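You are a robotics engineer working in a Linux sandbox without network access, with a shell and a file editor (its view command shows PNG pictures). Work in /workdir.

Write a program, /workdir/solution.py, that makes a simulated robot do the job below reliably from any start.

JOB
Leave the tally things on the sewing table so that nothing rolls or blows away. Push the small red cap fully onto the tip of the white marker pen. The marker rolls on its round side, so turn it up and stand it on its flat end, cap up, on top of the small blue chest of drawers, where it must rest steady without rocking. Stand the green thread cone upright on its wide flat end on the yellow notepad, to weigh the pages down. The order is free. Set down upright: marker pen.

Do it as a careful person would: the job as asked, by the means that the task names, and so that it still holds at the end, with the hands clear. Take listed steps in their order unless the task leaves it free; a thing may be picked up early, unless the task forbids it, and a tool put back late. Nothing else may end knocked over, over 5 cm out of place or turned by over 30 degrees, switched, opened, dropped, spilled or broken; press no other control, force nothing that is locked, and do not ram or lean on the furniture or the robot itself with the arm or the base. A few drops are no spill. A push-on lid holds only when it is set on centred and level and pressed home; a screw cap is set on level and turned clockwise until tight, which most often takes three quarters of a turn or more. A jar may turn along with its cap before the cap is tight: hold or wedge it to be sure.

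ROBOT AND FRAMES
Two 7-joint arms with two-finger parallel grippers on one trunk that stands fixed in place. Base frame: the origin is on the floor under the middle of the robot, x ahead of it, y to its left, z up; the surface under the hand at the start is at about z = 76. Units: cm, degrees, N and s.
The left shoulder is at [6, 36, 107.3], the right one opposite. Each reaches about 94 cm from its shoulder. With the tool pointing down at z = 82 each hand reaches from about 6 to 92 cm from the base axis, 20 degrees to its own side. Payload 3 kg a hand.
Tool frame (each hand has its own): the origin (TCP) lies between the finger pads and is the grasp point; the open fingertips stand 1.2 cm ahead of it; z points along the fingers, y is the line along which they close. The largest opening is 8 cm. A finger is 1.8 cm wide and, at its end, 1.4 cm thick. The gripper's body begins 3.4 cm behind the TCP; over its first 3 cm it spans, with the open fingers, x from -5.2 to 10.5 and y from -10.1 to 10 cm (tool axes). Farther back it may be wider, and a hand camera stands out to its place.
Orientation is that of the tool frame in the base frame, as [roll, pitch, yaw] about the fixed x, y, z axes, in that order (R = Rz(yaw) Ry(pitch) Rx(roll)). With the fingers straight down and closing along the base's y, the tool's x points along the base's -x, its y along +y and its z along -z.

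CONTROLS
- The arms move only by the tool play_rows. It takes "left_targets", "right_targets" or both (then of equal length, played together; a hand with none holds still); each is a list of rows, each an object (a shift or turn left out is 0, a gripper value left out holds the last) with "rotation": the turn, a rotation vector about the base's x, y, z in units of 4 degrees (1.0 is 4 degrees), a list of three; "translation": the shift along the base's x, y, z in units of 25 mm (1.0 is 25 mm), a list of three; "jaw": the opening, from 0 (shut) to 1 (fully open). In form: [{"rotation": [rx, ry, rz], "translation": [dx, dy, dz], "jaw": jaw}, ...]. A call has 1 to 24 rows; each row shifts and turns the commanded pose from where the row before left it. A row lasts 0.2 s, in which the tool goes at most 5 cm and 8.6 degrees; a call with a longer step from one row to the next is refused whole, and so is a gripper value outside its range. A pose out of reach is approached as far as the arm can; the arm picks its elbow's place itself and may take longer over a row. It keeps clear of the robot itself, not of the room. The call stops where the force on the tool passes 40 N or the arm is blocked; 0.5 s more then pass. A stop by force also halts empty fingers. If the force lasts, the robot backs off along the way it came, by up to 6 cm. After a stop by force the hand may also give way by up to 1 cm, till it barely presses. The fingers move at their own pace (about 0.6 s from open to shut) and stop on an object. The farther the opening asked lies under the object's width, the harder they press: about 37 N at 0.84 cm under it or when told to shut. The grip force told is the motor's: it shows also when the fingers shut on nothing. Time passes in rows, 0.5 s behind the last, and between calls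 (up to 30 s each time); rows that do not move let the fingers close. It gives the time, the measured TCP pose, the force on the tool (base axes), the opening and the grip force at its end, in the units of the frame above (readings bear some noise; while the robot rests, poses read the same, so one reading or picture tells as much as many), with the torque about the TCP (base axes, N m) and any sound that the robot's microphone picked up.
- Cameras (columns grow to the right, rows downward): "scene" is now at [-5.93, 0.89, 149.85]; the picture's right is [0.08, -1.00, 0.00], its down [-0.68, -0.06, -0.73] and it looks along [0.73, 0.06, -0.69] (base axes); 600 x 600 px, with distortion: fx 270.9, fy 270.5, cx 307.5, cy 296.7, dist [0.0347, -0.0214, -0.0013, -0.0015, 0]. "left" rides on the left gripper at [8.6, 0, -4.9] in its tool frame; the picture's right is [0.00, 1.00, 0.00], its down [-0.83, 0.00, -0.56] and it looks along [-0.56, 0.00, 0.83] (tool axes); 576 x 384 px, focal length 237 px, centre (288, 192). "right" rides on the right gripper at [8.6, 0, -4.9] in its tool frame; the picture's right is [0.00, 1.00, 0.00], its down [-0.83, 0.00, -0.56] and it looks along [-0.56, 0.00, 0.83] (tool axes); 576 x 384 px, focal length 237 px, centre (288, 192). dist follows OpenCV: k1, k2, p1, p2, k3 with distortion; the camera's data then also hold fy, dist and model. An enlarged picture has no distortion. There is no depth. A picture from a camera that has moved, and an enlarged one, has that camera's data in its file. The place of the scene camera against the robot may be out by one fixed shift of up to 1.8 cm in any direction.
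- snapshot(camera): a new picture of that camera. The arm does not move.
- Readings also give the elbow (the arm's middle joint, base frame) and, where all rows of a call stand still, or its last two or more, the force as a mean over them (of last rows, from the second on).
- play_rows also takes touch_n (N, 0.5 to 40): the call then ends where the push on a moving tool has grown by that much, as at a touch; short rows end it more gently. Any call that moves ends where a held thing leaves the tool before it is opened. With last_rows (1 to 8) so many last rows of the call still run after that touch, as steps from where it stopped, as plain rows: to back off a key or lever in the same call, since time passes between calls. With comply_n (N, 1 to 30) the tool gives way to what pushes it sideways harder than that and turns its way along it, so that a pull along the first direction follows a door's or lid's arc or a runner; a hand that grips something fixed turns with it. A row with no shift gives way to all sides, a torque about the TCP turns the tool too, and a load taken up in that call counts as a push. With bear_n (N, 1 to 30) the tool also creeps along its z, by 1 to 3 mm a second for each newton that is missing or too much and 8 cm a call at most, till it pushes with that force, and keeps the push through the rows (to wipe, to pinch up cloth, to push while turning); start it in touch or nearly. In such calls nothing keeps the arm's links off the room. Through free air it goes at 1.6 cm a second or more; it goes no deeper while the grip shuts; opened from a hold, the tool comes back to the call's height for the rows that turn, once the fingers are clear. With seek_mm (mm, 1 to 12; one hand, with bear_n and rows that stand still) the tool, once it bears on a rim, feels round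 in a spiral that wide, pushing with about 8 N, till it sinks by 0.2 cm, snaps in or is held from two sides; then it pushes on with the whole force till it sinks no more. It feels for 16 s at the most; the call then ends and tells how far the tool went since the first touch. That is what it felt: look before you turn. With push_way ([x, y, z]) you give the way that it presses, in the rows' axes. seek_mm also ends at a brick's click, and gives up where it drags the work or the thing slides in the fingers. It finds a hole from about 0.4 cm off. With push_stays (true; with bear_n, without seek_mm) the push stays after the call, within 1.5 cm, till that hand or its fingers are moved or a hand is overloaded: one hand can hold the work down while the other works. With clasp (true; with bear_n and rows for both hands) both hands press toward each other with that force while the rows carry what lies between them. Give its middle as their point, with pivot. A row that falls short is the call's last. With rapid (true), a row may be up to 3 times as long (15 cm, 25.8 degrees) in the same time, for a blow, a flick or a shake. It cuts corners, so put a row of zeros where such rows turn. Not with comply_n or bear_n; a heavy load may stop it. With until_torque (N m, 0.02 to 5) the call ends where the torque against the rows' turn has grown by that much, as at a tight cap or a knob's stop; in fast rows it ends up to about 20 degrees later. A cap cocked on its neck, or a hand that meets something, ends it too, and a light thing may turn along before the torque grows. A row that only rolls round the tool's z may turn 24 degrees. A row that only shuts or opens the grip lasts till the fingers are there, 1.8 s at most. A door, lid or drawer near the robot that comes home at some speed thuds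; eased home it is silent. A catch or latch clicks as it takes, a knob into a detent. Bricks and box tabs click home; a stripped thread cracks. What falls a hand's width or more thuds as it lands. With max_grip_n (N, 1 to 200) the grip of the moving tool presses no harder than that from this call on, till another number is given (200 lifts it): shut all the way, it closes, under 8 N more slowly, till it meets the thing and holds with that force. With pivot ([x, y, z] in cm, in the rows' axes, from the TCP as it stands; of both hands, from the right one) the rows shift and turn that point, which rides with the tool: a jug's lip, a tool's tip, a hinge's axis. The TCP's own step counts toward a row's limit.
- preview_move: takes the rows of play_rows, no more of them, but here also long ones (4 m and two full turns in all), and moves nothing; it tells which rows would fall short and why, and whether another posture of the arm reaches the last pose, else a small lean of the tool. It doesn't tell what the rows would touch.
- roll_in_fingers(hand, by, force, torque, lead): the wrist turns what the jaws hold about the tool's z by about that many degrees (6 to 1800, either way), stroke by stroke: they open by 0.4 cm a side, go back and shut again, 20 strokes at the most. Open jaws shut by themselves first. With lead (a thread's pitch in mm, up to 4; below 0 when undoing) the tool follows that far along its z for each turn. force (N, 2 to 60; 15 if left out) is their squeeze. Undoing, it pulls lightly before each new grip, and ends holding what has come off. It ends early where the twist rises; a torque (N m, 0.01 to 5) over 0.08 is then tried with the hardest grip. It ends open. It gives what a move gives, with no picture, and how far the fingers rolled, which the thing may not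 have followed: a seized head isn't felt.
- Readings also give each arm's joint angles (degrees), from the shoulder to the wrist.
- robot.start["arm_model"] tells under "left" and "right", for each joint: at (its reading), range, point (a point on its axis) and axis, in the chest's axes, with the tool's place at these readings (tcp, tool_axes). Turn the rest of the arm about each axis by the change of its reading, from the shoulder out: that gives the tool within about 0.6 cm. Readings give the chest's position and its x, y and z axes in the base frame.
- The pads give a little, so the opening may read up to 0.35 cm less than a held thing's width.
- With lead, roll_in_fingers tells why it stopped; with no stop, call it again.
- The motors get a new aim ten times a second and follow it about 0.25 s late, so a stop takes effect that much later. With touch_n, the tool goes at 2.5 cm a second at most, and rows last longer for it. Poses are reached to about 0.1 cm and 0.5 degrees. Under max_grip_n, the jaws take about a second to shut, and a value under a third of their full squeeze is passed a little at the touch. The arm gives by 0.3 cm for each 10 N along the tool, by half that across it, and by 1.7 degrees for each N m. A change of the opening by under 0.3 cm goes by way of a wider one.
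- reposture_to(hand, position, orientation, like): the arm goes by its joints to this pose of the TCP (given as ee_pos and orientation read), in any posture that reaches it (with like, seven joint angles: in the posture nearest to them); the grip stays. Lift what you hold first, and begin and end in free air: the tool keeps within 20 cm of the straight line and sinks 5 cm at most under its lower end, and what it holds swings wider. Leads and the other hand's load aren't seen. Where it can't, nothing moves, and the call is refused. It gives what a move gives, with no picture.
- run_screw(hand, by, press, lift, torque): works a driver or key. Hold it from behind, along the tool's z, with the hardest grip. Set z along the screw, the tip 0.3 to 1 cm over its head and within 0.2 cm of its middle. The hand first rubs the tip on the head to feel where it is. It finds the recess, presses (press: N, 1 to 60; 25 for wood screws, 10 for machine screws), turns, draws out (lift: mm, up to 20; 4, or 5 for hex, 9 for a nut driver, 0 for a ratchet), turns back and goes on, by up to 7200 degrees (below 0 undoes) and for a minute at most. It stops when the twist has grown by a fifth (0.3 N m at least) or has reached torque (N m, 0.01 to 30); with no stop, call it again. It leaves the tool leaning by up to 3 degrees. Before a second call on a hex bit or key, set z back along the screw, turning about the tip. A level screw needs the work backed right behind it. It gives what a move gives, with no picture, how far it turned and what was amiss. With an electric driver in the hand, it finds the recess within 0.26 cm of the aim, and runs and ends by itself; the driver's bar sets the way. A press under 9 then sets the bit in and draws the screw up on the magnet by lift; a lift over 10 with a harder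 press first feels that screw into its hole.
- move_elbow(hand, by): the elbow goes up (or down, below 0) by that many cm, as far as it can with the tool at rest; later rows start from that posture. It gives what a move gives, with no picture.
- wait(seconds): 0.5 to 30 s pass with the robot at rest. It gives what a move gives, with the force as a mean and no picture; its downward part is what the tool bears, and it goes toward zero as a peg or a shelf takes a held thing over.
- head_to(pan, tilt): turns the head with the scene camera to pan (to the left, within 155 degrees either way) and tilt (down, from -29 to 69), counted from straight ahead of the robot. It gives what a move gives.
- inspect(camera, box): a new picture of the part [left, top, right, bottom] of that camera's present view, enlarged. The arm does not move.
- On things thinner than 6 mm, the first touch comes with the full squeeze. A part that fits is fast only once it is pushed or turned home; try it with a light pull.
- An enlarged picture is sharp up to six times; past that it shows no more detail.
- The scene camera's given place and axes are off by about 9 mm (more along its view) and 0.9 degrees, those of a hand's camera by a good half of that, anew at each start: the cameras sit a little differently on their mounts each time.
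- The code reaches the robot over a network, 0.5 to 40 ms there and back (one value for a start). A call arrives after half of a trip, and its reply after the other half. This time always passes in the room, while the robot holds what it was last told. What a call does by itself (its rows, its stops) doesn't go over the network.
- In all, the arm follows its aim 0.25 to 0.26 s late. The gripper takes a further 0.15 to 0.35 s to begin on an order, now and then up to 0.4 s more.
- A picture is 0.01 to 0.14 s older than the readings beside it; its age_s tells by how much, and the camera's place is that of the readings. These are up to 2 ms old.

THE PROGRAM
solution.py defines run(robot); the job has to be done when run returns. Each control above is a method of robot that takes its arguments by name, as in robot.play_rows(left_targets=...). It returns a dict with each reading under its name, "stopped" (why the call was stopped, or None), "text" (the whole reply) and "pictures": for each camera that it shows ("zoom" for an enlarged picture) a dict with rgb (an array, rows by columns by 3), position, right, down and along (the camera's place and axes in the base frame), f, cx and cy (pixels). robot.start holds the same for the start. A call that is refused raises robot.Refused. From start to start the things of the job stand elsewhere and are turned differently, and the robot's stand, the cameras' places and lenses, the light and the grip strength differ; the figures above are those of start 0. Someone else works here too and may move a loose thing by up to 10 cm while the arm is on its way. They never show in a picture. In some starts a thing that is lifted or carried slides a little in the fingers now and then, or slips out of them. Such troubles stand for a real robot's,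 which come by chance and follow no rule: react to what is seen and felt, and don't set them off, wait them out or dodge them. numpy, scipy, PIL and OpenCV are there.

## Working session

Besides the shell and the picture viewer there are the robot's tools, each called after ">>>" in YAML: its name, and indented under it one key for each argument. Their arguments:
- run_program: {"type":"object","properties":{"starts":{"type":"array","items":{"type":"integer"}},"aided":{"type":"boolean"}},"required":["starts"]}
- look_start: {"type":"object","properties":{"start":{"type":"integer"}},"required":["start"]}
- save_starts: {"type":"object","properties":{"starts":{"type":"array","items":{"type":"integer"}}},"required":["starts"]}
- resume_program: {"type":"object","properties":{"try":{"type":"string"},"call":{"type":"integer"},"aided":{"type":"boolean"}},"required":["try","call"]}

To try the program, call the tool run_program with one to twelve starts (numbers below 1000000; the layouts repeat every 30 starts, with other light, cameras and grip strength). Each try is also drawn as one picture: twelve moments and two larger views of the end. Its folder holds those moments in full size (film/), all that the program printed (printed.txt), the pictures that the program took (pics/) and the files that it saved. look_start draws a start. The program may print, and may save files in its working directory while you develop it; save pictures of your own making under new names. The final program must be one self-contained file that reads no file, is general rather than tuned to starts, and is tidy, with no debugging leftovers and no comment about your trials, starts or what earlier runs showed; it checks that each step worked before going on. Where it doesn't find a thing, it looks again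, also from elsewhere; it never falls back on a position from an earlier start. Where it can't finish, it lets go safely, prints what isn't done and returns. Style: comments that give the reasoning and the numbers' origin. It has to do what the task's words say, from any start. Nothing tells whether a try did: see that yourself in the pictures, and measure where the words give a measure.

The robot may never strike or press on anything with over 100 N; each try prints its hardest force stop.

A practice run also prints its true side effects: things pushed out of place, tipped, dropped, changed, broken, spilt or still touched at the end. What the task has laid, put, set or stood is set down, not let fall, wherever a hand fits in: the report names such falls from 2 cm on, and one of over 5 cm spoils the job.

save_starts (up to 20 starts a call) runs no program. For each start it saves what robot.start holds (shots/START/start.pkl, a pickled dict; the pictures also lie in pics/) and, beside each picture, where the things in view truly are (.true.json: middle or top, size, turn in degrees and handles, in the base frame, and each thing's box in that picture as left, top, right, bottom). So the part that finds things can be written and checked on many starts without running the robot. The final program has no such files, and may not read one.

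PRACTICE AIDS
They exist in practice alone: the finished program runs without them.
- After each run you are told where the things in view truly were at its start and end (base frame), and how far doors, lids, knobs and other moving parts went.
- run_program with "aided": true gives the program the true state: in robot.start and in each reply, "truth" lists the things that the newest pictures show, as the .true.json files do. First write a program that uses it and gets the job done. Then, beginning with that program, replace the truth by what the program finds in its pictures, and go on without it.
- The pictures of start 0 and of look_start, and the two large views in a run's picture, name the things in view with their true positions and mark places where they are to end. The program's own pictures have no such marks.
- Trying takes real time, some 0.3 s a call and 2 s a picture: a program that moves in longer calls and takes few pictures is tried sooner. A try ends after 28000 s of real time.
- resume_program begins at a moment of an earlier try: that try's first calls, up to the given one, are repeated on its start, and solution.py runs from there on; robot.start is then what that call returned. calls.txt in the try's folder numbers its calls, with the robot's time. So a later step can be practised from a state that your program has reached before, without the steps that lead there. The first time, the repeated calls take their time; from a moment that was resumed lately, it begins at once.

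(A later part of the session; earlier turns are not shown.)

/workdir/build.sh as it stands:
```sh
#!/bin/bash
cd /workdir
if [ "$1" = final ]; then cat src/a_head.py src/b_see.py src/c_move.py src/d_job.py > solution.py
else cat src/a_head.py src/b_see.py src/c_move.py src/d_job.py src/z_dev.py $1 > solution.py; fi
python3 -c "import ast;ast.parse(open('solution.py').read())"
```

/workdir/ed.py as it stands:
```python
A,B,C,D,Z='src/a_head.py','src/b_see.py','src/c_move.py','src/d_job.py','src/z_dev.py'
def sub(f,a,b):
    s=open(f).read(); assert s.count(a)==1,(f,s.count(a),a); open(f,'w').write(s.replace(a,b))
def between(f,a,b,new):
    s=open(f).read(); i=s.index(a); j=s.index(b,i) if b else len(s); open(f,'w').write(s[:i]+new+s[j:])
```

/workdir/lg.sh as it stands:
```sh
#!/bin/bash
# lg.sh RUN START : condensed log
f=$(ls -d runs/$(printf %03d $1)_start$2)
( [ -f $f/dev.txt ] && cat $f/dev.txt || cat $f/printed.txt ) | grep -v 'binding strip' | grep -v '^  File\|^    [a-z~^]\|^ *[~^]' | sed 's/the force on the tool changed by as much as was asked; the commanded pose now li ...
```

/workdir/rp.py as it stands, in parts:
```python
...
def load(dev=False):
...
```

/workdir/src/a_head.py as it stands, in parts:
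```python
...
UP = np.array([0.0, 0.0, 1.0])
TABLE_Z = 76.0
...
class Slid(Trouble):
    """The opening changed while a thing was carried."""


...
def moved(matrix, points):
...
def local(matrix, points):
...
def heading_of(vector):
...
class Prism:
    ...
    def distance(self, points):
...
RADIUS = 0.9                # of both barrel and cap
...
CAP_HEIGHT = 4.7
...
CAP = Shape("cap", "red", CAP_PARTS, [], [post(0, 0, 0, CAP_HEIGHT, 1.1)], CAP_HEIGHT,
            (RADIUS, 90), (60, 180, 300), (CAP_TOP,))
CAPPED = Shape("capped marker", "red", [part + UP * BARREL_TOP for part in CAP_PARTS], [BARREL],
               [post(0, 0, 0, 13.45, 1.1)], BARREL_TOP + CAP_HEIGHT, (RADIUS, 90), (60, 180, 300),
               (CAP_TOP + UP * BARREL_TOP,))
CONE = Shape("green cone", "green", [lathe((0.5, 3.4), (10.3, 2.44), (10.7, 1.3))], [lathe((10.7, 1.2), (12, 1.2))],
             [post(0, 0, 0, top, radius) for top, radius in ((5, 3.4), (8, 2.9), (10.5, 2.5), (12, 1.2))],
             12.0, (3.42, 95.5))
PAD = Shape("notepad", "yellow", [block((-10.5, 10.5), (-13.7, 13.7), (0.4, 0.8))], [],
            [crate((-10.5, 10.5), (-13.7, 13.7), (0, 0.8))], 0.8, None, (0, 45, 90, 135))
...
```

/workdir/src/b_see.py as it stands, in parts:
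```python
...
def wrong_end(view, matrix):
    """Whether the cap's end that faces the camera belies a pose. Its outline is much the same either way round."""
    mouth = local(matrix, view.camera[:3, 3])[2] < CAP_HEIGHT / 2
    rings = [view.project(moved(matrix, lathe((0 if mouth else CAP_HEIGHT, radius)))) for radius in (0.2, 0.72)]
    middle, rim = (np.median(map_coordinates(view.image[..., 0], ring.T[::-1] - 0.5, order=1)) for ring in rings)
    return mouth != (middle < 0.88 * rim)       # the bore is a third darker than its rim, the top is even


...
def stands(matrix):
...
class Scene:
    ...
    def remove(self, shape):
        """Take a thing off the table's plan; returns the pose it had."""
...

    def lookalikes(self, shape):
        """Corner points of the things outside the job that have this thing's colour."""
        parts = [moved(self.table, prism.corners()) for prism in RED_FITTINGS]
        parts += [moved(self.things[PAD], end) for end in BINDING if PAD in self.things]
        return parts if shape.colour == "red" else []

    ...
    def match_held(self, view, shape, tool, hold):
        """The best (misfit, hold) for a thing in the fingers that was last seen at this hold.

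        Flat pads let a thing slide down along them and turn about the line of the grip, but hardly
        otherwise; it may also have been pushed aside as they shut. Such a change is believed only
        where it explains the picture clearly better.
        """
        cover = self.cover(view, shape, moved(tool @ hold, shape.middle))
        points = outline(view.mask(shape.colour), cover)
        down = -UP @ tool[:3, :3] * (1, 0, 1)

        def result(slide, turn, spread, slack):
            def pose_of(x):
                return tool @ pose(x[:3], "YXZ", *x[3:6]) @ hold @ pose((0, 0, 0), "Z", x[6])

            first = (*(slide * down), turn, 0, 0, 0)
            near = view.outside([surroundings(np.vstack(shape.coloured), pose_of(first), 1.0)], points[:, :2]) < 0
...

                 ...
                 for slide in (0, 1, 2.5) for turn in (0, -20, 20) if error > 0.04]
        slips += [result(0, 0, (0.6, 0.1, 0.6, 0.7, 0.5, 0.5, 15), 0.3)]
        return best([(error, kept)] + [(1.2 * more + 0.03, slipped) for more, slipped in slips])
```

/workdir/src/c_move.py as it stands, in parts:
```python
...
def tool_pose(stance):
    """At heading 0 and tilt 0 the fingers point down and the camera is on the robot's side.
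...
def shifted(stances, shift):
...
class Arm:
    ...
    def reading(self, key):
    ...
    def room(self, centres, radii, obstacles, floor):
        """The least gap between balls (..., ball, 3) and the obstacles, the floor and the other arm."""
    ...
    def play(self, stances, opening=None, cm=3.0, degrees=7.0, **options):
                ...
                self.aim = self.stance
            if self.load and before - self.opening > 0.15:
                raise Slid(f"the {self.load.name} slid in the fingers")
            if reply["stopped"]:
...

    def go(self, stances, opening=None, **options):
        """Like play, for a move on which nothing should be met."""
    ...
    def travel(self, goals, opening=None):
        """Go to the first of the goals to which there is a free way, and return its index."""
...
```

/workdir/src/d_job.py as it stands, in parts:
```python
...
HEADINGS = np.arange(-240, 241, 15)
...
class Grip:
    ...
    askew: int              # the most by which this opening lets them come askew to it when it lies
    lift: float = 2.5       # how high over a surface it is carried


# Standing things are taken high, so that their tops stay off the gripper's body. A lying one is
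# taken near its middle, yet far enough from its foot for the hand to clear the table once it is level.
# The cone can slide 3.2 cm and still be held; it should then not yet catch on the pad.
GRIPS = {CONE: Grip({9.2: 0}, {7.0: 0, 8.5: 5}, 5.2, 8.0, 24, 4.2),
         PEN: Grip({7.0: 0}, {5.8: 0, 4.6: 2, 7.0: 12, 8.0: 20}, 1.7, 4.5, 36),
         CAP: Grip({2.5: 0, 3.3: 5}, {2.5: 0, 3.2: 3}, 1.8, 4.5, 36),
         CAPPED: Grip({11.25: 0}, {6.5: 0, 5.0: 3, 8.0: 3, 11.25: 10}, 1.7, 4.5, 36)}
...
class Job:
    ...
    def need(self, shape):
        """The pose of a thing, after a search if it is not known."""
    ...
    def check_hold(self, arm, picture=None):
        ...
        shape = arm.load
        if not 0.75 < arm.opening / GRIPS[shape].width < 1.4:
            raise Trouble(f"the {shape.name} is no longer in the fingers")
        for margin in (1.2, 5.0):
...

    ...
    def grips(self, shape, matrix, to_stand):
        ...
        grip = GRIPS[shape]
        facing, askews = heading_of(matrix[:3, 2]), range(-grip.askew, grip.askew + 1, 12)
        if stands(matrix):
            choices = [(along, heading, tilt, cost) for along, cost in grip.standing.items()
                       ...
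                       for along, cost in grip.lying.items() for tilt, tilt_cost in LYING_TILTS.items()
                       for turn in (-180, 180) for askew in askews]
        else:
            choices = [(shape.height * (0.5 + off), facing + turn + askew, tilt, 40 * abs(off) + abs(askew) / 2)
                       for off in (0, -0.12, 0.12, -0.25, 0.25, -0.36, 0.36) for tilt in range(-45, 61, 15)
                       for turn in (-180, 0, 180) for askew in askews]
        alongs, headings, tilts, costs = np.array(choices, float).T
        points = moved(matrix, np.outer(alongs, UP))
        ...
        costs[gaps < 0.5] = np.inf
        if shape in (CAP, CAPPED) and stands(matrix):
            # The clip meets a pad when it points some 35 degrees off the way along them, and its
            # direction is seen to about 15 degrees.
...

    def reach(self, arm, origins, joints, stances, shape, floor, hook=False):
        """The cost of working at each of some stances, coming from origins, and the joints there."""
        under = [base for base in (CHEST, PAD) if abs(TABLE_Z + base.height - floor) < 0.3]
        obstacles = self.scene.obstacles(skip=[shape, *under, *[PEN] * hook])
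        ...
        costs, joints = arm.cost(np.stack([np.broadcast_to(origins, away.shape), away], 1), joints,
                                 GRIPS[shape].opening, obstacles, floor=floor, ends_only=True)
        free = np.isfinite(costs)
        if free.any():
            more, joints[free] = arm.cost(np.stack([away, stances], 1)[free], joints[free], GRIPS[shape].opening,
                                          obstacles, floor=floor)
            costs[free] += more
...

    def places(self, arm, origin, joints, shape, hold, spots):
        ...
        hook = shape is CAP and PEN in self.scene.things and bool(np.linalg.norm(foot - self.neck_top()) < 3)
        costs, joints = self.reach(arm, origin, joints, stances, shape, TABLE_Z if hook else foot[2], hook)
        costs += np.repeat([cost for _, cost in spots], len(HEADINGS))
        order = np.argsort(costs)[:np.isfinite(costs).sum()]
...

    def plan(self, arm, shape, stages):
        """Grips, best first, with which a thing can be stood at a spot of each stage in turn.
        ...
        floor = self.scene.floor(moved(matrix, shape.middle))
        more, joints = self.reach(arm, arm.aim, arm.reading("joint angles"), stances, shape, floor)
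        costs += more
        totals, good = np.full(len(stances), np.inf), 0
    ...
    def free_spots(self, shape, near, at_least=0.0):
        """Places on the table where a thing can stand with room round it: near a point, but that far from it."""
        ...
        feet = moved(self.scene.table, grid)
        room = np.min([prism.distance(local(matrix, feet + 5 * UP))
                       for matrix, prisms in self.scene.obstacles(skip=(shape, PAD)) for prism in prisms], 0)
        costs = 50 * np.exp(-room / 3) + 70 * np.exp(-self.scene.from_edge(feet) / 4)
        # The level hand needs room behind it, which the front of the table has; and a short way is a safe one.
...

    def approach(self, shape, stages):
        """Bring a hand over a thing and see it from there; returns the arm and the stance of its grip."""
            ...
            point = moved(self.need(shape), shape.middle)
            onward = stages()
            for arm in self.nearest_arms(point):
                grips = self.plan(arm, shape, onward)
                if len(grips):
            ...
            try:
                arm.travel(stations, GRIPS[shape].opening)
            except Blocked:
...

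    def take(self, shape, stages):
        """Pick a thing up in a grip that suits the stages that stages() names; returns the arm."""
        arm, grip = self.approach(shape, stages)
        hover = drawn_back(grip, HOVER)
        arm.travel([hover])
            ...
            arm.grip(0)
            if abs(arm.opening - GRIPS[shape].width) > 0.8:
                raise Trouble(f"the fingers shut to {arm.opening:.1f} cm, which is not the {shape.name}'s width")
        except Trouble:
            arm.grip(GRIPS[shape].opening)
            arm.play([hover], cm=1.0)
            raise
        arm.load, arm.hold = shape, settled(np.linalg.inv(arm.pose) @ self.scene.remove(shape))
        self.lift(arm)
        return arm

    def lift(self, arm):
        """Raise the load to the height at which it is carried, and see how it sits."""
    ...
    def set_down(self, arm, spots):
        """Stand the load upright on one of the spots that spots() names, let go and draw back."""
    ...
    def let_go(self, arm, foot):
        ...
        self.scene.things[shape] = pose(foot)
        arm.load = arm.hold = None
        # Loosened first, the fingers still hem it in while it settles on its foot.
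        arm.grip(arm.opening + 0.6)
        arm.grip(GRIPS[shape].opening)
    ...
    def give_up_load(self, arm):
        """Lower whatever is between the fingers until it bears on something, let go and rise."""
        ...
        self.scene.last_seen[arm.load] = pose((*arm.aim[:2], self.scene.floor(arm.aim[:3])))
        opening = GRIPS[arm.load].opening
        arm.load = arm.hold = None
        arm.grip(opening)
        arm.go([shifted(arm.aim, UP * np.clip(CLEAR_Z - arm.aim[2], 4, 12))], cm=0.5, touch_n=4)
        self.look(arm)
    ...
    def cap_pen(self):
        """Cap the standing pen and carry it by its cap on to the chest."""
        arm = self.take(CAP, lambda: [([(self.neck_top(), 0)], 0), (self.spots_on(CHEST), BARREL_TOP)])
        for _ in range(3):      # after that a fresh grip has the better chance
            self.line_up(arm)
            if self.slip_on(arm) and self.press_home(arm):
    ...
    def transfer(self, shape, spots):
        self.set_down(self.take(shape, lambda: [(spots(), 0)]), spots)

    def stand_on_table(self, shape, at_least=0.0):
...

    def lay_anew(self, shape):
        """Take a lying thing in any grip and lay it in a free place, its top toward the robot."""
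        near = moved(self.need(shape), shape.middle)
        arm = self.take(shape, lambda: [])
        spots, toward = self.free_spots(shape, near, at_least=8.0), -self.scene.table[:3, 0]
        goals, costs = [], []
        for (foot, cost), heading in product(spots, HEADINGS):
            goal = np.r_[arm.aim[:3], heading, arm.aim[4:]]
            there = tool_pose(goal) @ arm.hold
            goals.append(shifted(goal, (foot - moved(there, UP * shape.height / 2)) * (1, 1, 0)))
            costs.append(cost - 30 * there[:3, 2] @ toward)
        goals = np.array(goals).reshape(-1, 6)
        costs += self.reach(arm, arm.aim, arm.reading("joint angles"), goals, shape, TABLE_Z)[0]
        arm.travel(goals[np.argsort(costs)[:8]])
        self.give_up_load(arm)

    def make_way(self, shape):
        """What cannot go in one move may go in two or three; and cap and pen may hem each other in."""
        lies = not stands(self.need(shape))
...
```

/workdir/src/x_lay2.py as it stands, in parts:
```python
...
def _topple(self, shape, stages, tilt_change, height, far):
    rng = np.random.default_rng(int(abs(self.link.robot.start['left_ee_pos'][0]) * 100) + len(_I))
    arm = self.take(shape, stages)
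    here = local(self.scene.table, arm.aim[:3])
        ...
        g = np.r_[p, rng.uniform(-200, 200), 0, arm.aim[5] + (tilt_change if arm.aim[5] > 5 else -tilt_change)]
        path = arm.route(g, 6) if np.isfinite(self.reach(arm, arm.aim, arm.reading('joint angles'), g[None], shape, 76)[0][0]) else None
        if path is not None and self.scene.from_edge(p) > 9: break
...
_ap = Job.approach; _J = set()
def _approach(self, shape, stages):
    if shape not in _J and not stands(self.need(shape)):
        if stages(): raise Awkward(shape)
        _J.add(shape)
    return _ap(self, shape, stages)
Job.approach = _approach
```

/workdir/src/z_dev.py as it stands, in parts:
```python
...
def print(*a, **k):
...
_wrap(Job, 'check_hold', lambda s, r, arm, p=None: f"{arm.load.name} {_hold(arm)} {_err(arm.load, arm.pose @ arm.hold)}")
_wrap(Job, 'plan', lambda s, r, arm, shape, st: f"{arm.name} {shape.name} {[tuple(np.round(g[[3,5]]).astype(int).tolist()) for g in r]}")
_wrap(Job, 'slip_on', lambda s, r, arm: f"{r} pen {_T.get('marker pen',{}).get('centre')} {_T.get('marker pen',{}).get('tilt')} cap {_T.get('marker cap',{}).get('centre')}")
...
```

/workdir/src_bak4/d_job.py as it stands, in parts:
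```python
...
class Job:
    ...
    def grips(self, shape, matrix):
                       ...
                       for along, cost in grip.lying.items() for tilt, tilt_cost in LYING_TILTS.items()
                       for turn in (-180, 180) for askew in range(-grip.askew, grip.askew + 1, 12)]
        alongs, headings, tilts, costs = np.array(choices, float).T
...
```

View /workdir/pics/show.png

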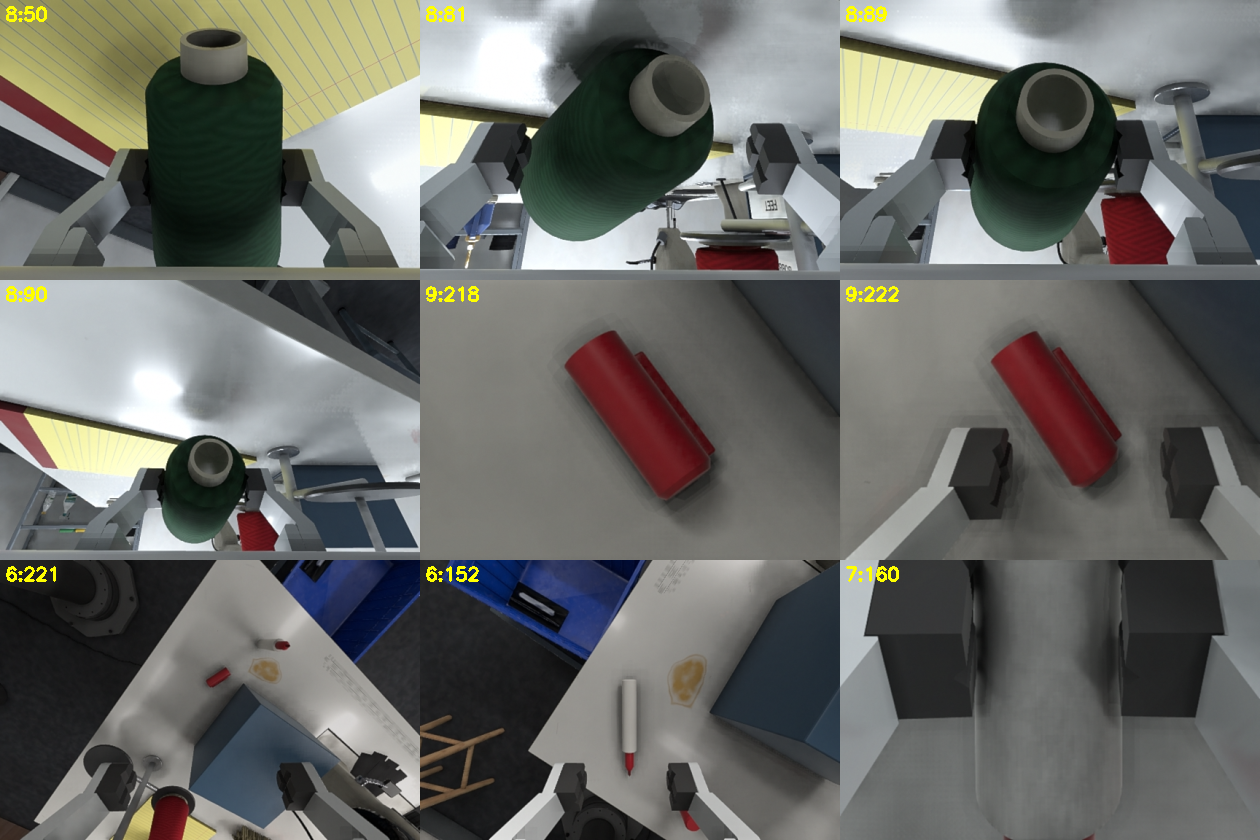

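```bash
cd /workdir; cat > /tmp/e17.py <<'E'
from ed import *
sub(B,'''    mouth = local(matrix, view.camera[:3, 3])[2] < CAP_HEIGHT / 2
    rings''','''    eye = local(matrix, view.camera[:3, 3]) - CAP.middle
    if abs(eye[2]) - CAP_HEIGHT / 2 < 0.15 * np.linalg.norm(eye):       # neither end shows
        return False
    mouth = eye[2] < 0
    rings''')
sub(B,'''        slips += [result(0, 0, (0.6, 0.1, 0.6, 0.7, 0.5, 0.5, 15), 0.3)]
''','''        slips.append(result(0, 0, (0.6, 0.1, 0.6, 0.7, 0.5, 0.5, 15), 0.3))
        if shape is CONE:       # so thick a thing may also stay askew between the pads
            slips.append(result(0, 0, (0.6, 0.3, 0.6, 5, 8, 8, 15), 0.3))
''')
sub(D,"5.2, 8.0, 24, 4.2),","5.2, 8.0, 12, 4.2),")
sub(D,'''    lift: float = 2.5       # how high over a surface it is carried
''','''    lift: float = 2.5       # how high over a surface it is carried

    def fits(self, opening):
        return 0.7 < opening / self.width < 1.4
''')
sub(D,"        if not 0.75 < arm.opening / GRIPS[shape].width < 1.4:\n","        if not GRIPS[shape].fits(arm.opening):\n")
sub(D,'''        facing, askews = heading_of(matrix[:3, 2]), range(-grip.askew, grip.askew + 1, 12)
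''','''        facing = heading_of(matrix[:3, 2])
''')
sub(D,"for turn in (-180, 180) for askew in askews]","for turn in (-180, 180) for askew in range(-grip.askew, grip.askew + 1, 12)]")
between(D,'''        else:
            choices = [(shape.height * (0.5 + off)''','''        alongs, headings, tilts, costs =''','''        else:
            # Only to move it, any grip of the wide open fingers will do; the cap even fits in lengthwise.
            most = {CONE: 15, CAP: 90}.get(shape, 45)
            askews = {heading: abs((heading - facing + 90) % 180 - 90) for heading in facing % 15 + HEADINGS}
            choices = [(along, heading, tilt, cost + askew / 3 + abs(tilt) / 8)
                       for at, cost in grip.lying.items() for along in (at, shape.height - at)
                       for tilt in TILTS for heading, askew in askews.items() if askew < most + 1]
''')
sub(D,'''    def reach(self, arm, origins, joints, stances, shape, floor, hook=False):
        """The cost of working at each of some stances, coming from origins, and the joints there."""
''','''    def reach(self, arm, origins, joints, stances, shape, opening, floor, hook=False):
        """The cost of working at each of some stances, coming from origins, and the joints there."""
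''')
sub(D,'''                                 GRIPS[shape].opening, obstacles, floor=floor, ends_only=True)''','''                                 opening, obstacles, floor=floor, ends_only=True)''')
sub(D,'''arm.cost(np.stack([away, stances], 1)[free], joints[free], GRIPS[shape].opening,
                                          obstacles, floor=floor)''','''arm.cost(np.stack([away, stances], 1)[free], joints[free], opening, obstacles,
                                          floor=floor)''')
sub(D,'''        costs, joints = self.reach(arm, origin, joints, stances, shape, TABLE_Z if hook else foot[2], hook)
''','''        floor = TABLE_Z if hook else foot[2]
        costs, joints = self.reach(arm, origin, joints, stances, shape, GRIPS[shape].opening, floor, hook)
''')
sub(D,'''    def plan(self, arm, shape, stages):''','''    def plan(self, arm, shape, opening, stages):''')
sub(D,'''arm.reading("joint angles"), stances, shape, floor)
        costs += more''','''arm.reading("joint angles"), stances, shape, opening, floor)
        costs += more''')
sub(D,"    def approach(self, shape, stages):","    def approach(self, shape, opening, stages):")
sub(D,"            onward = stages()\n","            onward = stages() if stages else []\n")
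sub(D,"self.plan(arm, shape, onward)","self.plan(arm, shape, opening, onward)")
sub(D,"arm.travel(stations, GRIPS[shape].opening)","arm.travel(stations, opening)")
sub(D,'''    def take(self, shape, stages):
        """Pick a thing up in a grip that suits the stages that stages() names; returns the arm."""
        arm, grip = self.approach(shape, stages)
''','''    def take(self, shape, stages=None):
        """Grip a thing in a way that suits the stages that stages() names, or else in any; returns the arm."""
        opening = GRIPS[shape].opening if stages else 8.0
        arm, grip = self.approach(shape, opening, stages)
''')
sub(D,"            if abs(arm.opening - GRIPS[shape].width) > 0.8:\n","            if not (GRIPS[shape].fits(arm.opening) if stages else arm.opening > 1):\n")
sub(D,'''        except Trouble:
            arm.grip(GRIPS[shape].opening)
''','''        except Trouble:
            arm.grip(opening)
''')
sub(D,'''self.scene.remove(shape))
        self.lift(arm)
        return arm''','''self.scene.remove(shape))
        return arm''')
sub(D,'''BARREL_TOP)])
        for _ in range(3):''','''BARREL_TOP)])
        self.lift(arm)
        for _ in range(3):''')
sub(D,'''        self.set_down(self.take(shape, lambda: [(spots(), 0)]), spots)
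''','''        arm = self.take(shape, lambda: [(spots(), 0)])
        self.lift(arm)
        self.set_down(arm, spots)
''')
sub(D,'''        opening = GRIPS[arm.load].opening
        arm.load = arm.hold = None
        arm.grip(opening)
''','''        arm.load = arm.hold = None
        arm.grip(min(arm.opening + 2.8, 8))
''')
between(D,"    def lay_anew(self, shape):","    def make_way(",'''    def lay_anew(self, shape):
        """Take a lying thing in any grip and lay it in a free place, where it can be turned up."""
        near = moved(self.need(shape), shape.middle)
        arm = self.take(shape)
        arm.go([shifted(arm.aim, UP * 2.5)], cm=1.0)
        goals, costs = [], []
        for (foot, cost), heading in product(self.free_spots(shape, near, at_least=8.0), HEADINGS):
            goal = np.r_[arm.aim[:3], heading, arm.aim[4:]]
            there = tool_pose(goal) @ arm.hold
            goals.append(shifted(goal, (foot - moved(there, UP * shape.height / 2)) * (1, 1, 0)))
            # Its top should point at the robot, but some 35 degrees aside, or the wrist would be straight.
            costs.append(cost + abs(abs(heading_of(-there[:3, 2] @ self.scene.table[:3, :3])) - 35) / 3)
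        goals = np.reshape(goals, (-1, 6))
        costs += self.reach(arm, arm.aim, arm.reading("joint angles"), goals, shape, 8.0, TABLE_Z)[0]
        arm.travel(goals[np.argsort(costs)[:8]])
        self.give_up_load(arm)

''')
sub(Z,"lambda s, r, arm, shape, st:","lambda s, r, arm, shape, o, st:")
E
PYTHONPATH=.:$PYTHONPATH python3 /tmp/e17.py
sed -i "s/arm = self.take(shape, stages)/arm = self.take(shape, stages); self.lift(arm)/; s/g\[None\], shape, 76)/g[None], shape, 6, 76)/" src/x_lay.py src/x_lay2.py
sed -i "s/def _approach(self, shape, stages)/def _approach(self, shape, o, stages)/; s/if stages(): raise/if stages: raise/; s/_ap(self, shape, stages)/_ap(self, shape, o, stages)/" src/x_lay2.py
./build.sh src/x_lay2.py; (export OMP_NUM_THREADS=1; for s in 2 3; do nohup python3 t_drop3.py $s cap capped > /tmp/d$s.txt 2>&1 & done); sleep 560; cat /tmp/d2.txt /tmp/d3.txt | grep -v ' ok$' | cut -c1-130; wc -l /tmp/d[23].txt
```

```text
cap 0 okL
capped 2 [2:FAIL(gap1,[27, 5, 13],h19) no hand can take the capped marker where ]
cap 10 okL
cap 14 okL
cap 18 okL
capped 18 okL
capped 24 okL
capped 1 okL
cap 5 okL
capped 5 okL
cap 9 okL
cap 11 okL
cap 13 [13:FAILLLL(gap12,[6, 20, 1],h-87) no hand can take the cap where it has to ]
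cap 21 okL
capped 21 [21:FAIL(gap1,[31, 9, 13],h-84) no hand can take the capped marker where ]
capped 23 okL
 30 /tmp/d2.txt
 30 /tmp/d3.txt
 60 total
```

>>> run_program:
  starts: [6,8,9]
  aided: true

```text
start 6: the program ran to its end; ended at 404 s after 272 calls; force stops 0; side effects: none; picture: runs/028_start6/film.png
truly, at the start (base frame, cm): marker pen middle [66.9, 25.9, 76.9], turned 124.0 degrees; small parts chest middle [82.9, 10.3, 82.1], turned 5.0 degrees; green thread cone middle [62.8, -33.6, 82.0], turned -168.0 degrees; tally pad middle [86.7, -31.6, 76.4], turned 180.0 degrees; red thread cone middle [78.5, -9.0, 89.0], turned 180.0 degrees; marker cap middle [63.0, 14.8, 78.3], turned 180.0 degrees
truly, at the end (base frame, cm): marker pen middle [82.8, 7.5, 94.3], turned -46.0 degrees; small parts chest middle [82.7, 7.7, 82.1], turned 7.0 degrees; green thread cone middle [86.7, -30.4, 82.8], turned 159.0 degrees; tally pad middle [86.7, -31.6, 76.4], turned 180.0 degrees; red thread cone middle [78.5, -9.0, 89.0], turned 180.0 degrees; marker cap middle [82.9, 7.3, 99.3], turned -147.0 degrees
truly, parts that move: handwheel turns from 0 (shut) to 360 (open) degrees: 0 at the start, 0 to 0 on the way, 0 at the end; reverse lever turns from 0 (shut) to 25 (open) degrees: -0 at the start, -0 to -0 on the way, -0 at the end; stitch length dial turns from -105 (shut) to 105 (open) degrees: -15 at the start, -15 to -15 on the way, -15 at the end; bobbin winder latch turns from -35 (shut) to 10 (open) degrees: -35 at the start, -35 to -35 on the way, -35 at the end; needle lamp switch turns from -40 (shut) to 40 (open) degrees: -40 at the start, -40 to -40 on the way, -40 at the end; bobbin winder spindle turns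 from 0 (shut) to 360 (open) degrees: 0 at the start, 0 to 0 on the way, 0 at the end
INJECT green cone [ 65.42 -32.96  88.91 -49.28   0.    36.25]
Setback: injected.
Setback: no hand can take the marker pen where it has to go.
Setback: the marker pen is no longer in the fingers.
Setback: there is no free way for the left hand.
INJECT cap [ 66.24  13.98  80.5  -52.11   0.   -25.  ]
Setback: no hand can take the cap where it has to go.
Done.
#18 SLIP green cone by [-2.87  0.34  2.53] z [66.6, -33.8, 82.0] tilt 0 open 3.93 F 0.1 t=25.2
#20 SLIP green cone by [-0.89 -0.38 -0.6 ] z [67.0, -34.9, 82.0] tilt 0 open 0.0 F 29.5 t=28.7
#101 SLIP marker pen by [1.26 0.   8.72] z [73.3, 25.2, 78.8] tilt 75 open 1.67 F 0.0 t=135.8
#102 SLIP marker pen by [-5.79 -0.92  2.94] z [77.8, 23.2, 76.9] tilt 90 open 0.0 F 26.1 t=137.1

start 8: the program ran to its end; ended at 418 s after 334 calls; force stops 0; side effects: none; picture: runs/028_start8/film.png
truly, at the start (base frame, cm): marker pen middle [61.9, 30.9, 76.9], turned 124.0 degrees; small parts chest middle [75.6, 13.1, 82.1], turned -67.0 degrees; green thread cone middle [58.7, -22.5, 82.0], turned 165.0 degrees; tally pad middle [78.3, -21.9, 76.4], turned 174.0 degrees; red thread cone middle [73.5, -4.0, 89.0], turned 180.0 degrees; marker cap middle [58.0, 19.8, 78.3], turned 180.0 degrees; upper parts drawer middle [75.9, 12.4, 83.7], slid to 0.0 (shut 0.0, open 11.0); handwheel middle [88.3, 19.5, 96.2], turned to 0.0 degrees (shut 0.0, open 360.0); lower parts drawer middle [75.9, 12.4, 77.9], slid to 0.0 (shut 0.0, open 11.0)
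truly, at the end (base frame, cm): marker pen middle [75.6, 12.8, 94.3], turned -53.0 degrees; small parts chest middle [75.6, 13.1, 82.1], turned -67.0 degrees; green thread cone middle [78.2, -20.7, 82.8], turned 143.0 degrees; tally pad middle [78.3, -21.9, 76.4], turned 174.0 degrees; red thread cone middle [73.5, -4.0, 89.0], turned 180.0 degrees; marker cap middle [75.8, 12.9, 99.3], turned -87.0 degrees; upper parts drawer middle [75.9, 12.4, 83.7], slid to 0.0 (shut 0.0, open 11.0); handwheel middle [88.3, 19.5, 96.2], turned to 0.0 degrees (shut 0.0, open 360.0); lower parts drawer middle [75.9, 12.4, 77.9], slid to 0.0 (shut 0.0, open 11.0); bobbin winder latch middle [93.3, 16.9, 102.0], turned to -35.0 degrees (shut -35.0, open 10.0)
truly, parts that move: upper parts drawer slides from 0 (shut) to 110 (open) mm: 0 at the start, 0 to 0 on the way, 0 at the end; handwheel turns from 0 (shut) to 360 (open) degrees: 0 at the start, 0 to 0 on the way, 0 at the end; lower parts drawer slides from 0 (shut) to 110 (open) mm: 0 at the start, 0 to 0 on the way, 0 at the end; stitch length dial turns from -105 (shut) to 105 (open) degrees: -15 at the start, -15 to -15 on the way, -15 at the end; reverse lever turns from 0 (shut) to 25 (open) degrees: -0 at the start, -0 to -0 on the way, -0 at the end; bobbin winder latch turns from -35 (shut) to 10 (open) degrees: -35 at the start, -35 to -35 on the way, -35 at the end; bobbin winder spindle turns from 0 (shut) to 360 (open) degrees: 0 at the start, 0 to 0 on the way, 0 at the end
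INJECT green cone [ 83.7  -14.04  85.3   52.04   0.   -25.  ]
Setback: injected.
Setback: no hand can take the green cone where it has to go.
Setback: no hand can take the marker pen where it has to go.
INJECT cap [ 63.61  24.31  80.5  -17.22   0.   -10.  ]
Setback: no hand can take the cap where it has to go.
Done.
#3 MOVED green thread cone [58.7, -22.5, 82.0] 165.0 -> [59.4, -15.6, 82.0] 164.0 tilt 0 t=9.6
#63 SLIP green cone by [3.59 0.54 3.72] z [84.3, -12.8, 79.4] tilt 95 open 0.0 F 33.1 t=65.2
#253 SLIP cap by [1.79 2.55 3.16] z [63.5, 27.2, 76.9] tilt 90 open 0.0 F 33.1 t=286.5

start 9: the program ran to its end; ended at 395 s after 286 calls; force stops 0; side effects: none; picture: runs/028_start9/film.png
truly, at the start (base frame, cm): marker pen middle [66.9, 30.9, 76.9], turned 124.0 degrees; small parts chest middle [85.0, 15.0, 82.1], turned -16.0 degrees; green thread cone middle [63.2, -25.9, 82.0], turned 117.0 degrees; tally pad middle [84.0, -24.2, 76.4], turned 16.0 degrees; marker cap middle [63.0, 19.8, 78.3], turned 180.0 degrees; red thread cone middle [78.5, -4.0, 89.0], turned 180.0 degrees
truly, at the end (base frame, cm): marker pen middle [85.2, 14.9, 94.3], turned -51.0 degrees; small parts chest middle [85.4, 14.9, 82.1], turned -15.0 degrees; green thread cone middle [84.1, -25.4, 82.8], turned 38.0 degrees; tally pad middle [84.0, -24.2, 76.4], turned 16.0 degrees; marker cap middle [85.3, 14.9, 99.3], turned -64.0 degrees; red thread cone middle [78.5, -4.0, 89.0], turned 180.0 degrees
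truly, parts that move: upper parts drawer slides from 0 (shut) to 110 (open) mm: 0 at the start, 0 to 0 on the way, 0 at the end; lower parts drawer slides from 0 (shut) to 110 (open) mm: 0 at the start, 0 to 0 on the way, 0 at the end; handwheel turns from 0 (shut) to 360 (open) degrees: 0 at the start, 0 to 0 on the way, 0 at the end; reverse lever turns from 0 (shut) to 25 (open) degrees: -0 at the start, -0 to -0 on the way, -0 at the end; stitch length dial turns from -105 (shut) to 105 (open) degrees: -15 at the start, -15 to -15 on the way, -15 at the end; bobbin winder latch turns from -35 (shut) to 10 (open) degrees: -35 at the start, -35 to -35 on the way, -35 at the end; power switch turns from -40 (shut) to 40 (open) degrees: 40 at the start, 40 to 40 on the way, 40 at the end; bobbin winder spindle turns from 0 (shut) to 360 (open) degrees: 0 at the start, 0 to 0 on the way, 0 at the end
INJECT green cone [ 85.87 -29.59  85.3  -71.92   0.   -25.  ]
Setback: injected.
Setback: no hand can take the green cone where it has to go.
Setback: no hand can take the marker pen where it has to go.
INJECT cap [  70.53   15.45   80.5  -167.87    0.     55.  ]
Setback: no hand can take the cap where it has to go.
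Done.
#32 SLIP green cone by [ 3.7  -0.93  3.7 ] z [85.2, -31.1, 79.4] tilt 95 open 0.02 F 34.5 t=39.3
#206 SLIP cap by [-2.   3.2  2.7] z [72.0, 12.8, 76.8] tilt 90 open 0.0 F 31.6 t=258.9
#221 MOVED marker cap [72.0, 12.8, 76.8] 140.0 -> [73.7, 11.9, 77.0] 81.0 tilt 93 t=285.5
```

```bash
cd /workdir; ./lg.sh 28 6 170 | sed -n '/#9[0-9] /,/INJECT cap/p' | grep -v 'look \|peer\|recover' | head -40;  ./lg.sh 28 6 170 | grep 'MOVED'; ./lg.sh 28 9 170 | sed -n '/INJECT cap/,$p' | grep -v 'look \|peer\|recover' | head -18
```

```text
 #90 travel 0.0s left #0 [ 70.37 26.8 84.28 -30.45 0. -18. ] q [-23 36 29 116 -26 18 -8] t=122.6
 #91 focus 0.3s marker pen True [ 0.11 -0.01] tilt 90.0/90 at [71.9, 25.8, 76.9]
 #93 focus 0.4s marker pen True [-0.05 0.21] tilt 90.0/90 at [71.9, 25.8, 76.9]
#95 take 6.3s 
#97 check_hold 0.8s marker pen along 5.92 off [0.34 0.04 0.83] ang 67.5 0.3 clipy -0.00 open 1.63 [-0.12 0.17 0.02] tilt 85.4/86 at [71.9, 25.8, 79.1]
#99 check_hold 0.2s marker pen along 5.90 off [0.35 0.04 0.83] ang 67.4 0.3 clipy -0.03 open 1.63 [-0.22 0.14 0.01] tilt 85.3/86 at [72.1, 25.9, 79.8]
 #101 SLIP marker pen by [1.26 0. 8.72] z [73.3, 25.2, 78.8] tilt 75 open 1.67 F 0.0 t=135.8
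 #101 STOP None ['heard: thud']
 #102 SLIP marker pen by [-5.79 -0.92 2.94] z [77.8, 23.2, 76.9] tilt 90 open 0.0 F 26.1 t=137.1
 #102 STOP stopped in row 3 (left hand): the held thing left the tool; the commanded pose is now the measured one []
>> Setback: the marker pen is no longer in the fingers.
 #107 give_up_load 0.6s 
 #107 plan 2.9s left marker pen [(-54, -25), (-42, -18), (-42, -25), (-66, -25), (-54, -25), (-54, -18)]
 #108 travel 0.1s left #0 [ 76.37 25.42 91. -54.01 0. -25. ] q [-34 43 45 102 -17 30 -42] t=147.7
 #110 focus 0.4s marker pen True [ 0.05 -0.03] tilt 90.0/90 at [77.8, 23.2, 76.9]
 #110 plan 2.7s left marker pen [(-54, -25), (-42, -18), (-66, -25), (-42, -25), (-54, -25), (-54, -18)]
 #111 travel 0.0s left #0 [ 76.36 25.4 84.01 -53.63 0. -25. ] q [-30 50 39 102 -20 23 -42] t=152.7
 #112 focus 0.4s marker pen True [-0.02 0.03] tilt 90.0/90 at [77.8, 23.2, 76.9]
 #114 focus 0.2s marker pen True [-0.06 0.2] tilt 90.0/90 at [77.8, 23.2, 76.9]
 #116 MOVED small parts chest [82.9, 10.3, 82.1] 5.0 -> [82.7, 7.7, 82.1] 7.0 tilt 0 t=159.9
#116 take 7.1s 
#118 check_hold 0.2s marker pen along 5.66 off [0.31 0. 0.67] ang 64.8 -0.3 clipy 0.09 open 1.62 [-0.05 0.12 -0.08] tilt 89.8/90 at [77.7, 23.6, 79.4]
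>> Setback: there is no free way for the left hand.
 #121 check_hold 0.5s marker pen along 5.65 off [0.32 0.02 0.68] ang 64.5 -0.2 clipy 0.13 open 1.62 [-0.06 0.06 -0. ] tilt 89.6/90 at [77.8, 23.6, 87.3]
 #134 travel 3.2s left #0 [ 75.57 26.48 84.15 105. -0.18 64.55] q [-31 52 34 95 57 47 51] t=195.6
 #135 check_hold 0.7s marker pen along 5.74 off [0.5 0.06 0.9 ] ang 60.6 0.1 clipy 0.12 open 1.61 [-0. -0.06 0.07] tilt 3.6/4 at [75.6, 25.7, 84.4]
 #138 STOP stopped in row 14 (left hand): TOUCH []
 #143 focus 0.3s marker pen True [-0.05 -0.01] tilt 0.0/0 at [75.7, 25.9, 82.1]
 #143 set_down 4.8s 
 #143 plan 1.4s left cap [(105, 30), (105, 45), (105, 45), (-60, -12), (-75, -25), (105, 30)]
 #144 travel 0.1s left #0 [ 62.26 18.35 91. 105. 0. 30. ] q [-12 18 28 127 41 28 83] t=210.4
 #146 focus 0.8s cap True [ 0.05 -0.03 0.05] tilt 0.0/0 at [63.0, 14.8, 78.3]
 #146 plan 1.5s left cap [(-60, -12), (-45, -12), (105, 30), (-45, 0), (105, 45), (-60, -12)]
 #147 travel 0.0s left #0 [ 62.09 18.31 84.56 105. 0. 30. ] q [-12 27 28 126 43 21 77] t=214.5
 #148 focus 0.7s cap True [ 0.08 -0. 0.05] tilt 0.0/0 at [63.0, 14.8, 78.3]
 #150 focus 0.8s cap True [ 0.02 -0.09 0.05] tilt 0.0/0 at [63.0, 14.8, 78.3]
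#152 take 5.5s 
#154 check_hold 0.5s cap along 2.36 off [0.05 0.02 0.03] ang 30.1 -0.0 clipy -0.06 open 1.68 [ 0.1 -0.05 0.08] tilt 0.1/0 at [63.0, 14.8, 80.9]
INJECT cap [ 66.24 13.98 80.5 -52.11 0. -25. ]
 #116 MOVED small parts chest [82.9, 10.3, 82.1] 5.0 -> [82.7, 7.7, 82.1] 7.0 tilt 0 t=159.9
INJECT cap [ 70.53 15.45 80.5 -167.87 0. 55. ]
>> Setback: injected.
 #206 SLIP cap by [-2. 3.2 2.7] z [72.0, 12.8, 76.8] tilt 90 open 0.0 F 31.6 t=258.9
 #211 give_up_load 1.6s 
>> Setback: no hand can take the cap where it has to go.
 #211 plan 0.4s left cap [(-11, -25)]
 #213 travel 0.2s left #0 [ 68.69 12.75 91. -11.11 0. -25. ] q [ 18 25 1 118 -19 12 25] t=273.8
 #215 focus 0.7s cap True [-0.3 0.13 0.27] tilt 90.0/90 at [72.0, 12.8, 76.8]
 #215 plan 0.3s left cap [(-11, -25)]
 #216 travel 0.0s left #0 [ 68.24 12.83 84.01 -10.7 0. -25. ] q [ 22 33 -4 118 -21 4 29] t=277.0
 #217 focus 0.7s cap True [-0.48 0.2 0.26] tilt 90.0/90 at [72.0, 12.8, 76.8]
 #219 focus 0.6s cap True [-0.79 0.37 0.04] tilt 90.0/90 at [72.0, 12.8, 76.8]
 #221 MOVED marker cap [72.0, 12.8, 76.8] 140.0 -> [73.7, 11.9, 77.0] 81.0 tilt 93 t=285.5
 #221 take 3.4s 
 #225 travel 0.1s left #0 [ 62.23 14.22 80.23 44.93 -0.36 -25.2 ] q [ 61 40 -37 121 -6 20 84] t=290.1
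 #227 STOP stopped in row 19 (left hand): TOUCH []
 #231 give_up_load 1.3s 
 #231 lay_anew 4.9s 
```

```bash
cd /workdir; python3 tr.py 28 6 107 118 left chest | cut -c1-220; ./lg.sh 28 6 200 | grep 'look' | sed -n '12,17p' | cut -c1-120; python3 tr.py 28 6 96 103 left 'marker pen' | cut -c1-260; ls runs/028_start6/film
```

```text
107 inspect [('small parts chest', [82.9, 10.3, 82.1], 0)]
108 play_rows 8 147.7 [76.39, 25.45, 90.99] [-179.9, 25.1, 126.1] F [-0.5, 0.2, -0.5] o 4.51 0.0 [] [('small parts chest', [82.9, 10.3, 82.1], 0)]
109 snapshot [('small parts chest', [82.9, 10.3, 82.1], 0)]
110 inspect [('small parts chest', [82.9, 10.3, 82.1], 0)]
111 play_rows 5 152.7 [76.29, 25.46, 84.04] [180.0, 25.2, 126.7] F [-0.2, 0.0, 0.2] o 4.51 0.0 [] [('small parts chest', [82.9, 10.3, 82.1], 0)]
112 inspect [('small parts chest', [82.9, 10.3, 82.1], 0)]
113 play_rows 13 156.2 [77.86, 23.28, 78.24] [-179.9, 25.1, 126.7] F [-0.5, 0.4, 0.2] o 4.51 0.0 [] [('small parts chest', [82.9, 10.3, 82.1], 0)]
114 inspect [('small parts chest', [82.9, 10.3, 82.1], 0)]
115 play_rows 7 158.4 [78.07, 23.24, 77.57] [-179.9, 25.1, 126.7] F [-0.5, 0.6, -0.2] o 4.51 0.1 [] [('small parts chest', [82.9, 10.3, 82.1], 0)]
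116 play_rows 3 159.9 [77.99, 23.26, 77.56] [-180.0, 25.1, 126.5] F [0.0, -1.4, 0.6] o 1.62 36.5 [] [('small parts chest', [82.7, 7.7, 82.1], 0)]
117 play_rows 3 161.0 [77.91, 23.37, 80.06] [180.0, 25.0, 126.6] F [-0.8, 0.4, 0.2] o 1.62 36.5 [] [('small parts chest', [82.7, 7.7, 82.1], 0)]
118 inspect [('small parts chest', [82.7, 7.7, 82.1], 0)]
 #107 look 0.6s left chest [ 0.51 -0.19] | notep [0.16 1.16] | cap [ 0.17 -0. 0.05] | green [-0.04 0.01] | marke [ 0.05 
 #109 look 0.3s left chest [ 0.51 -0.19] | notep [0.16 1.16] | cap [ 0.17 -0. 0.05] | green [-0.04 0.01] | marke [ 0.05 
 #136 look 0.2s left chest [-0.09 -0.14] | notep [0.16 1.16] | cap [ 0.17 -0. 0.05] | green [-0.04 0.01]
 #142 look 0.3s left chest [-0.09 -0.14] | notep [0.16 1.16] | cap [ 0.17 -0. 0.05] | green [-0.04 0.01] | marke [ 0.05 
 #145 look 0.2s left chest [-0.09 -0.14] | notep [0.16 1.16] | cap [ 0.17 -0. 0.05] | green [-0.04 0.01] | marke [-0.05 
 #191 look 0.8s left chest [ 0.33 -0.1] | notep [0.16 1.16] | green [-0.04 0.01] | marke [-0.05 -0.01] | cap [0.05 0.13 
96 play_rows 3 131.2 [71.97, 25.81, 80.0] [179.8, 17.9, 149.3] F [-0.3, 0.0, -0.3] o 1.63 37.7 [] [('marker pen', [71.9, 25.8, 79.1], 86)]
97 inspect [('marker pen', [71.9, 25.8, 79.1], 86)]
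98 play_rows 1 132.7 [72.09, 25.87, 80.69] [179.8, 17.9, 149.3] F [-0.2, 0.1, 0.0] o 1.63 38.0 [] [('marker pen', [72.1, 25.9, 79.8], 86)]
99 inspect [('marker pen', [72.1, 25.9, 79.8], 86)]
100 play_rows 3 134.7 [72.04, 25.88, 84.55] [179.8, 17.9, 149.3] F [0.0, 1.0, -0.9] o 1.63 38.5 [] [('marker pen', [72.0, 25.9, 83.7], 86)]
101 play_rows 3 135.8 [72.05, 25.91, 88.34] [179.8, 17.9, 149.3] F [0.2, 0.1, 0.5] o 1.67 0.0 ['heard: thud'] [('marker pen', [73.3, 25.2, 78.8], 75)]
102 play_rows 3 137.1 [72.11, 25.88, 88.49] [179.8, 9.5, 162.8] F [0.2, -0.7, 0.4] o 0.0 26.1 ['stopped in row 3 (left hand): the held thing left the tool; the commanded pose is now the measured one'] [('marker pen', [77.8, 23.2, 76.9], 90)]
103 play_rows 3 138.2 [72.09, 25.93, 88.46] [179.8, 9.6, 162.8] F [-0.4, 0.0, -0.4] o 0.0 26.0 [] [('marker pen', [77.8, 23.2, 76.9], 90)]
00_0s.png
01_27s.png
02_45s.png
03_66s.png
04_93s.png
05_114s.png
06_148s.png
07_180s.png
08_227s.png
09_282s.png
10_340s.png
11_404s.png
```

```bash
cd /workdir; cat > /tmp/e18.py <<'E'
from ed import *
sub(D,'''        if shape in (CAP, CAPPED) and stands(matrix):
''','''        if not stands(matrix):      # as it is turned into line, its ends should not push anything aside
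            lines = np.cross(turns[..., 1], UP)
            lines *= np.sign(lines @ matrix[:3, 2:3])
            ends = points + lines * np.stack([-alongs, shape.height - alongs])[..., None]
            costs += 20 * np.maximum(RADIUS - self.scene.room(ends, skip=(shape,)).min(0), 0)
        elif shape in (CAP, CAPPED):
''')
sub(D,'''        room = np.min([prism.distance(local(matrix, feet + 5 * UP))
                       for matrix, prisms in self.scene.obstacles(skip=(shape, PAD)) for prism in prisms], 0)
''','''        room = self.scene.room(feet + 5 * UP, skip=(shape, PAD))
''')
sub(B,'''    def lookalikes(self, shape):''','''    def room(self, points, skip):
        """The distance from points to the nearest obstacle."""
        return np.min([prism.distance(local(matrix, points))
                       for matrix, prisms in self.obstacles(skip) for prism in prisms], 0)

    def lookalikes(self, shape):''')
sub(C,"            if self.load and before - self.opening > 0.15:\n",'''            if self.load and (before - self.opening > 0.15 or self.reading("grip_force") < 5):
''')
sub(A,'"""The opening changed while a thing was carried."""','"""The grip went slack or the opening changed while a thing was carried."""')
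E
PYTHONPATH=.:$PYTHONPATH python3 /tmp/e18.py; ./build.sh; python3 - <<'E'
import pickle,glob,numpy as np
# grip force while holding: how often under 5 N, and what followed
n=0;low=[]
for f in sorted(glob.glob('/workdir/runs/02[0-8]_*/log.pkl')):
    st,log=pickle.load(open(f,'rb'))
    for h in('left','right'):
        held=False
        for i,(nm,k,r) in enumerate(log):
            rows=k.get(h+'_targets')
            if not rows: continue
            if 'jaw' in rows[0]:
                held=rows[0]['jaw']==0 and r[h+'_opening']>1
                if held and r[h+'_grip_force']<15: low.append((f[14:25],i+1,'atgrip',r[h+'_grip_force']))
            elif held:
                n+=1
                if r[h+'_grip_force']<10: low.append((f[14:25],i+1,r[h+'_grip_force'],r[h+'_opening']))
print(n,low)
E
```

```text
3214 [('021_start29', 23, 0.1, 5.01), ('025_start11', 71, 0.3, 1.78), ('025_start11', 90, 0.1, 1.73), ('025_start38', 112, 0.8, 1.72), ('026_start2/', 116, 0.0, 0.0), ('027_start6/', 84, 0.0, 5.06), ('028_start6/', 101, 0.0, 1.67), ('028_start6/', 201, 0.2, 2.01), ('028_start6/', 18, 0.1, 3.93)]
```

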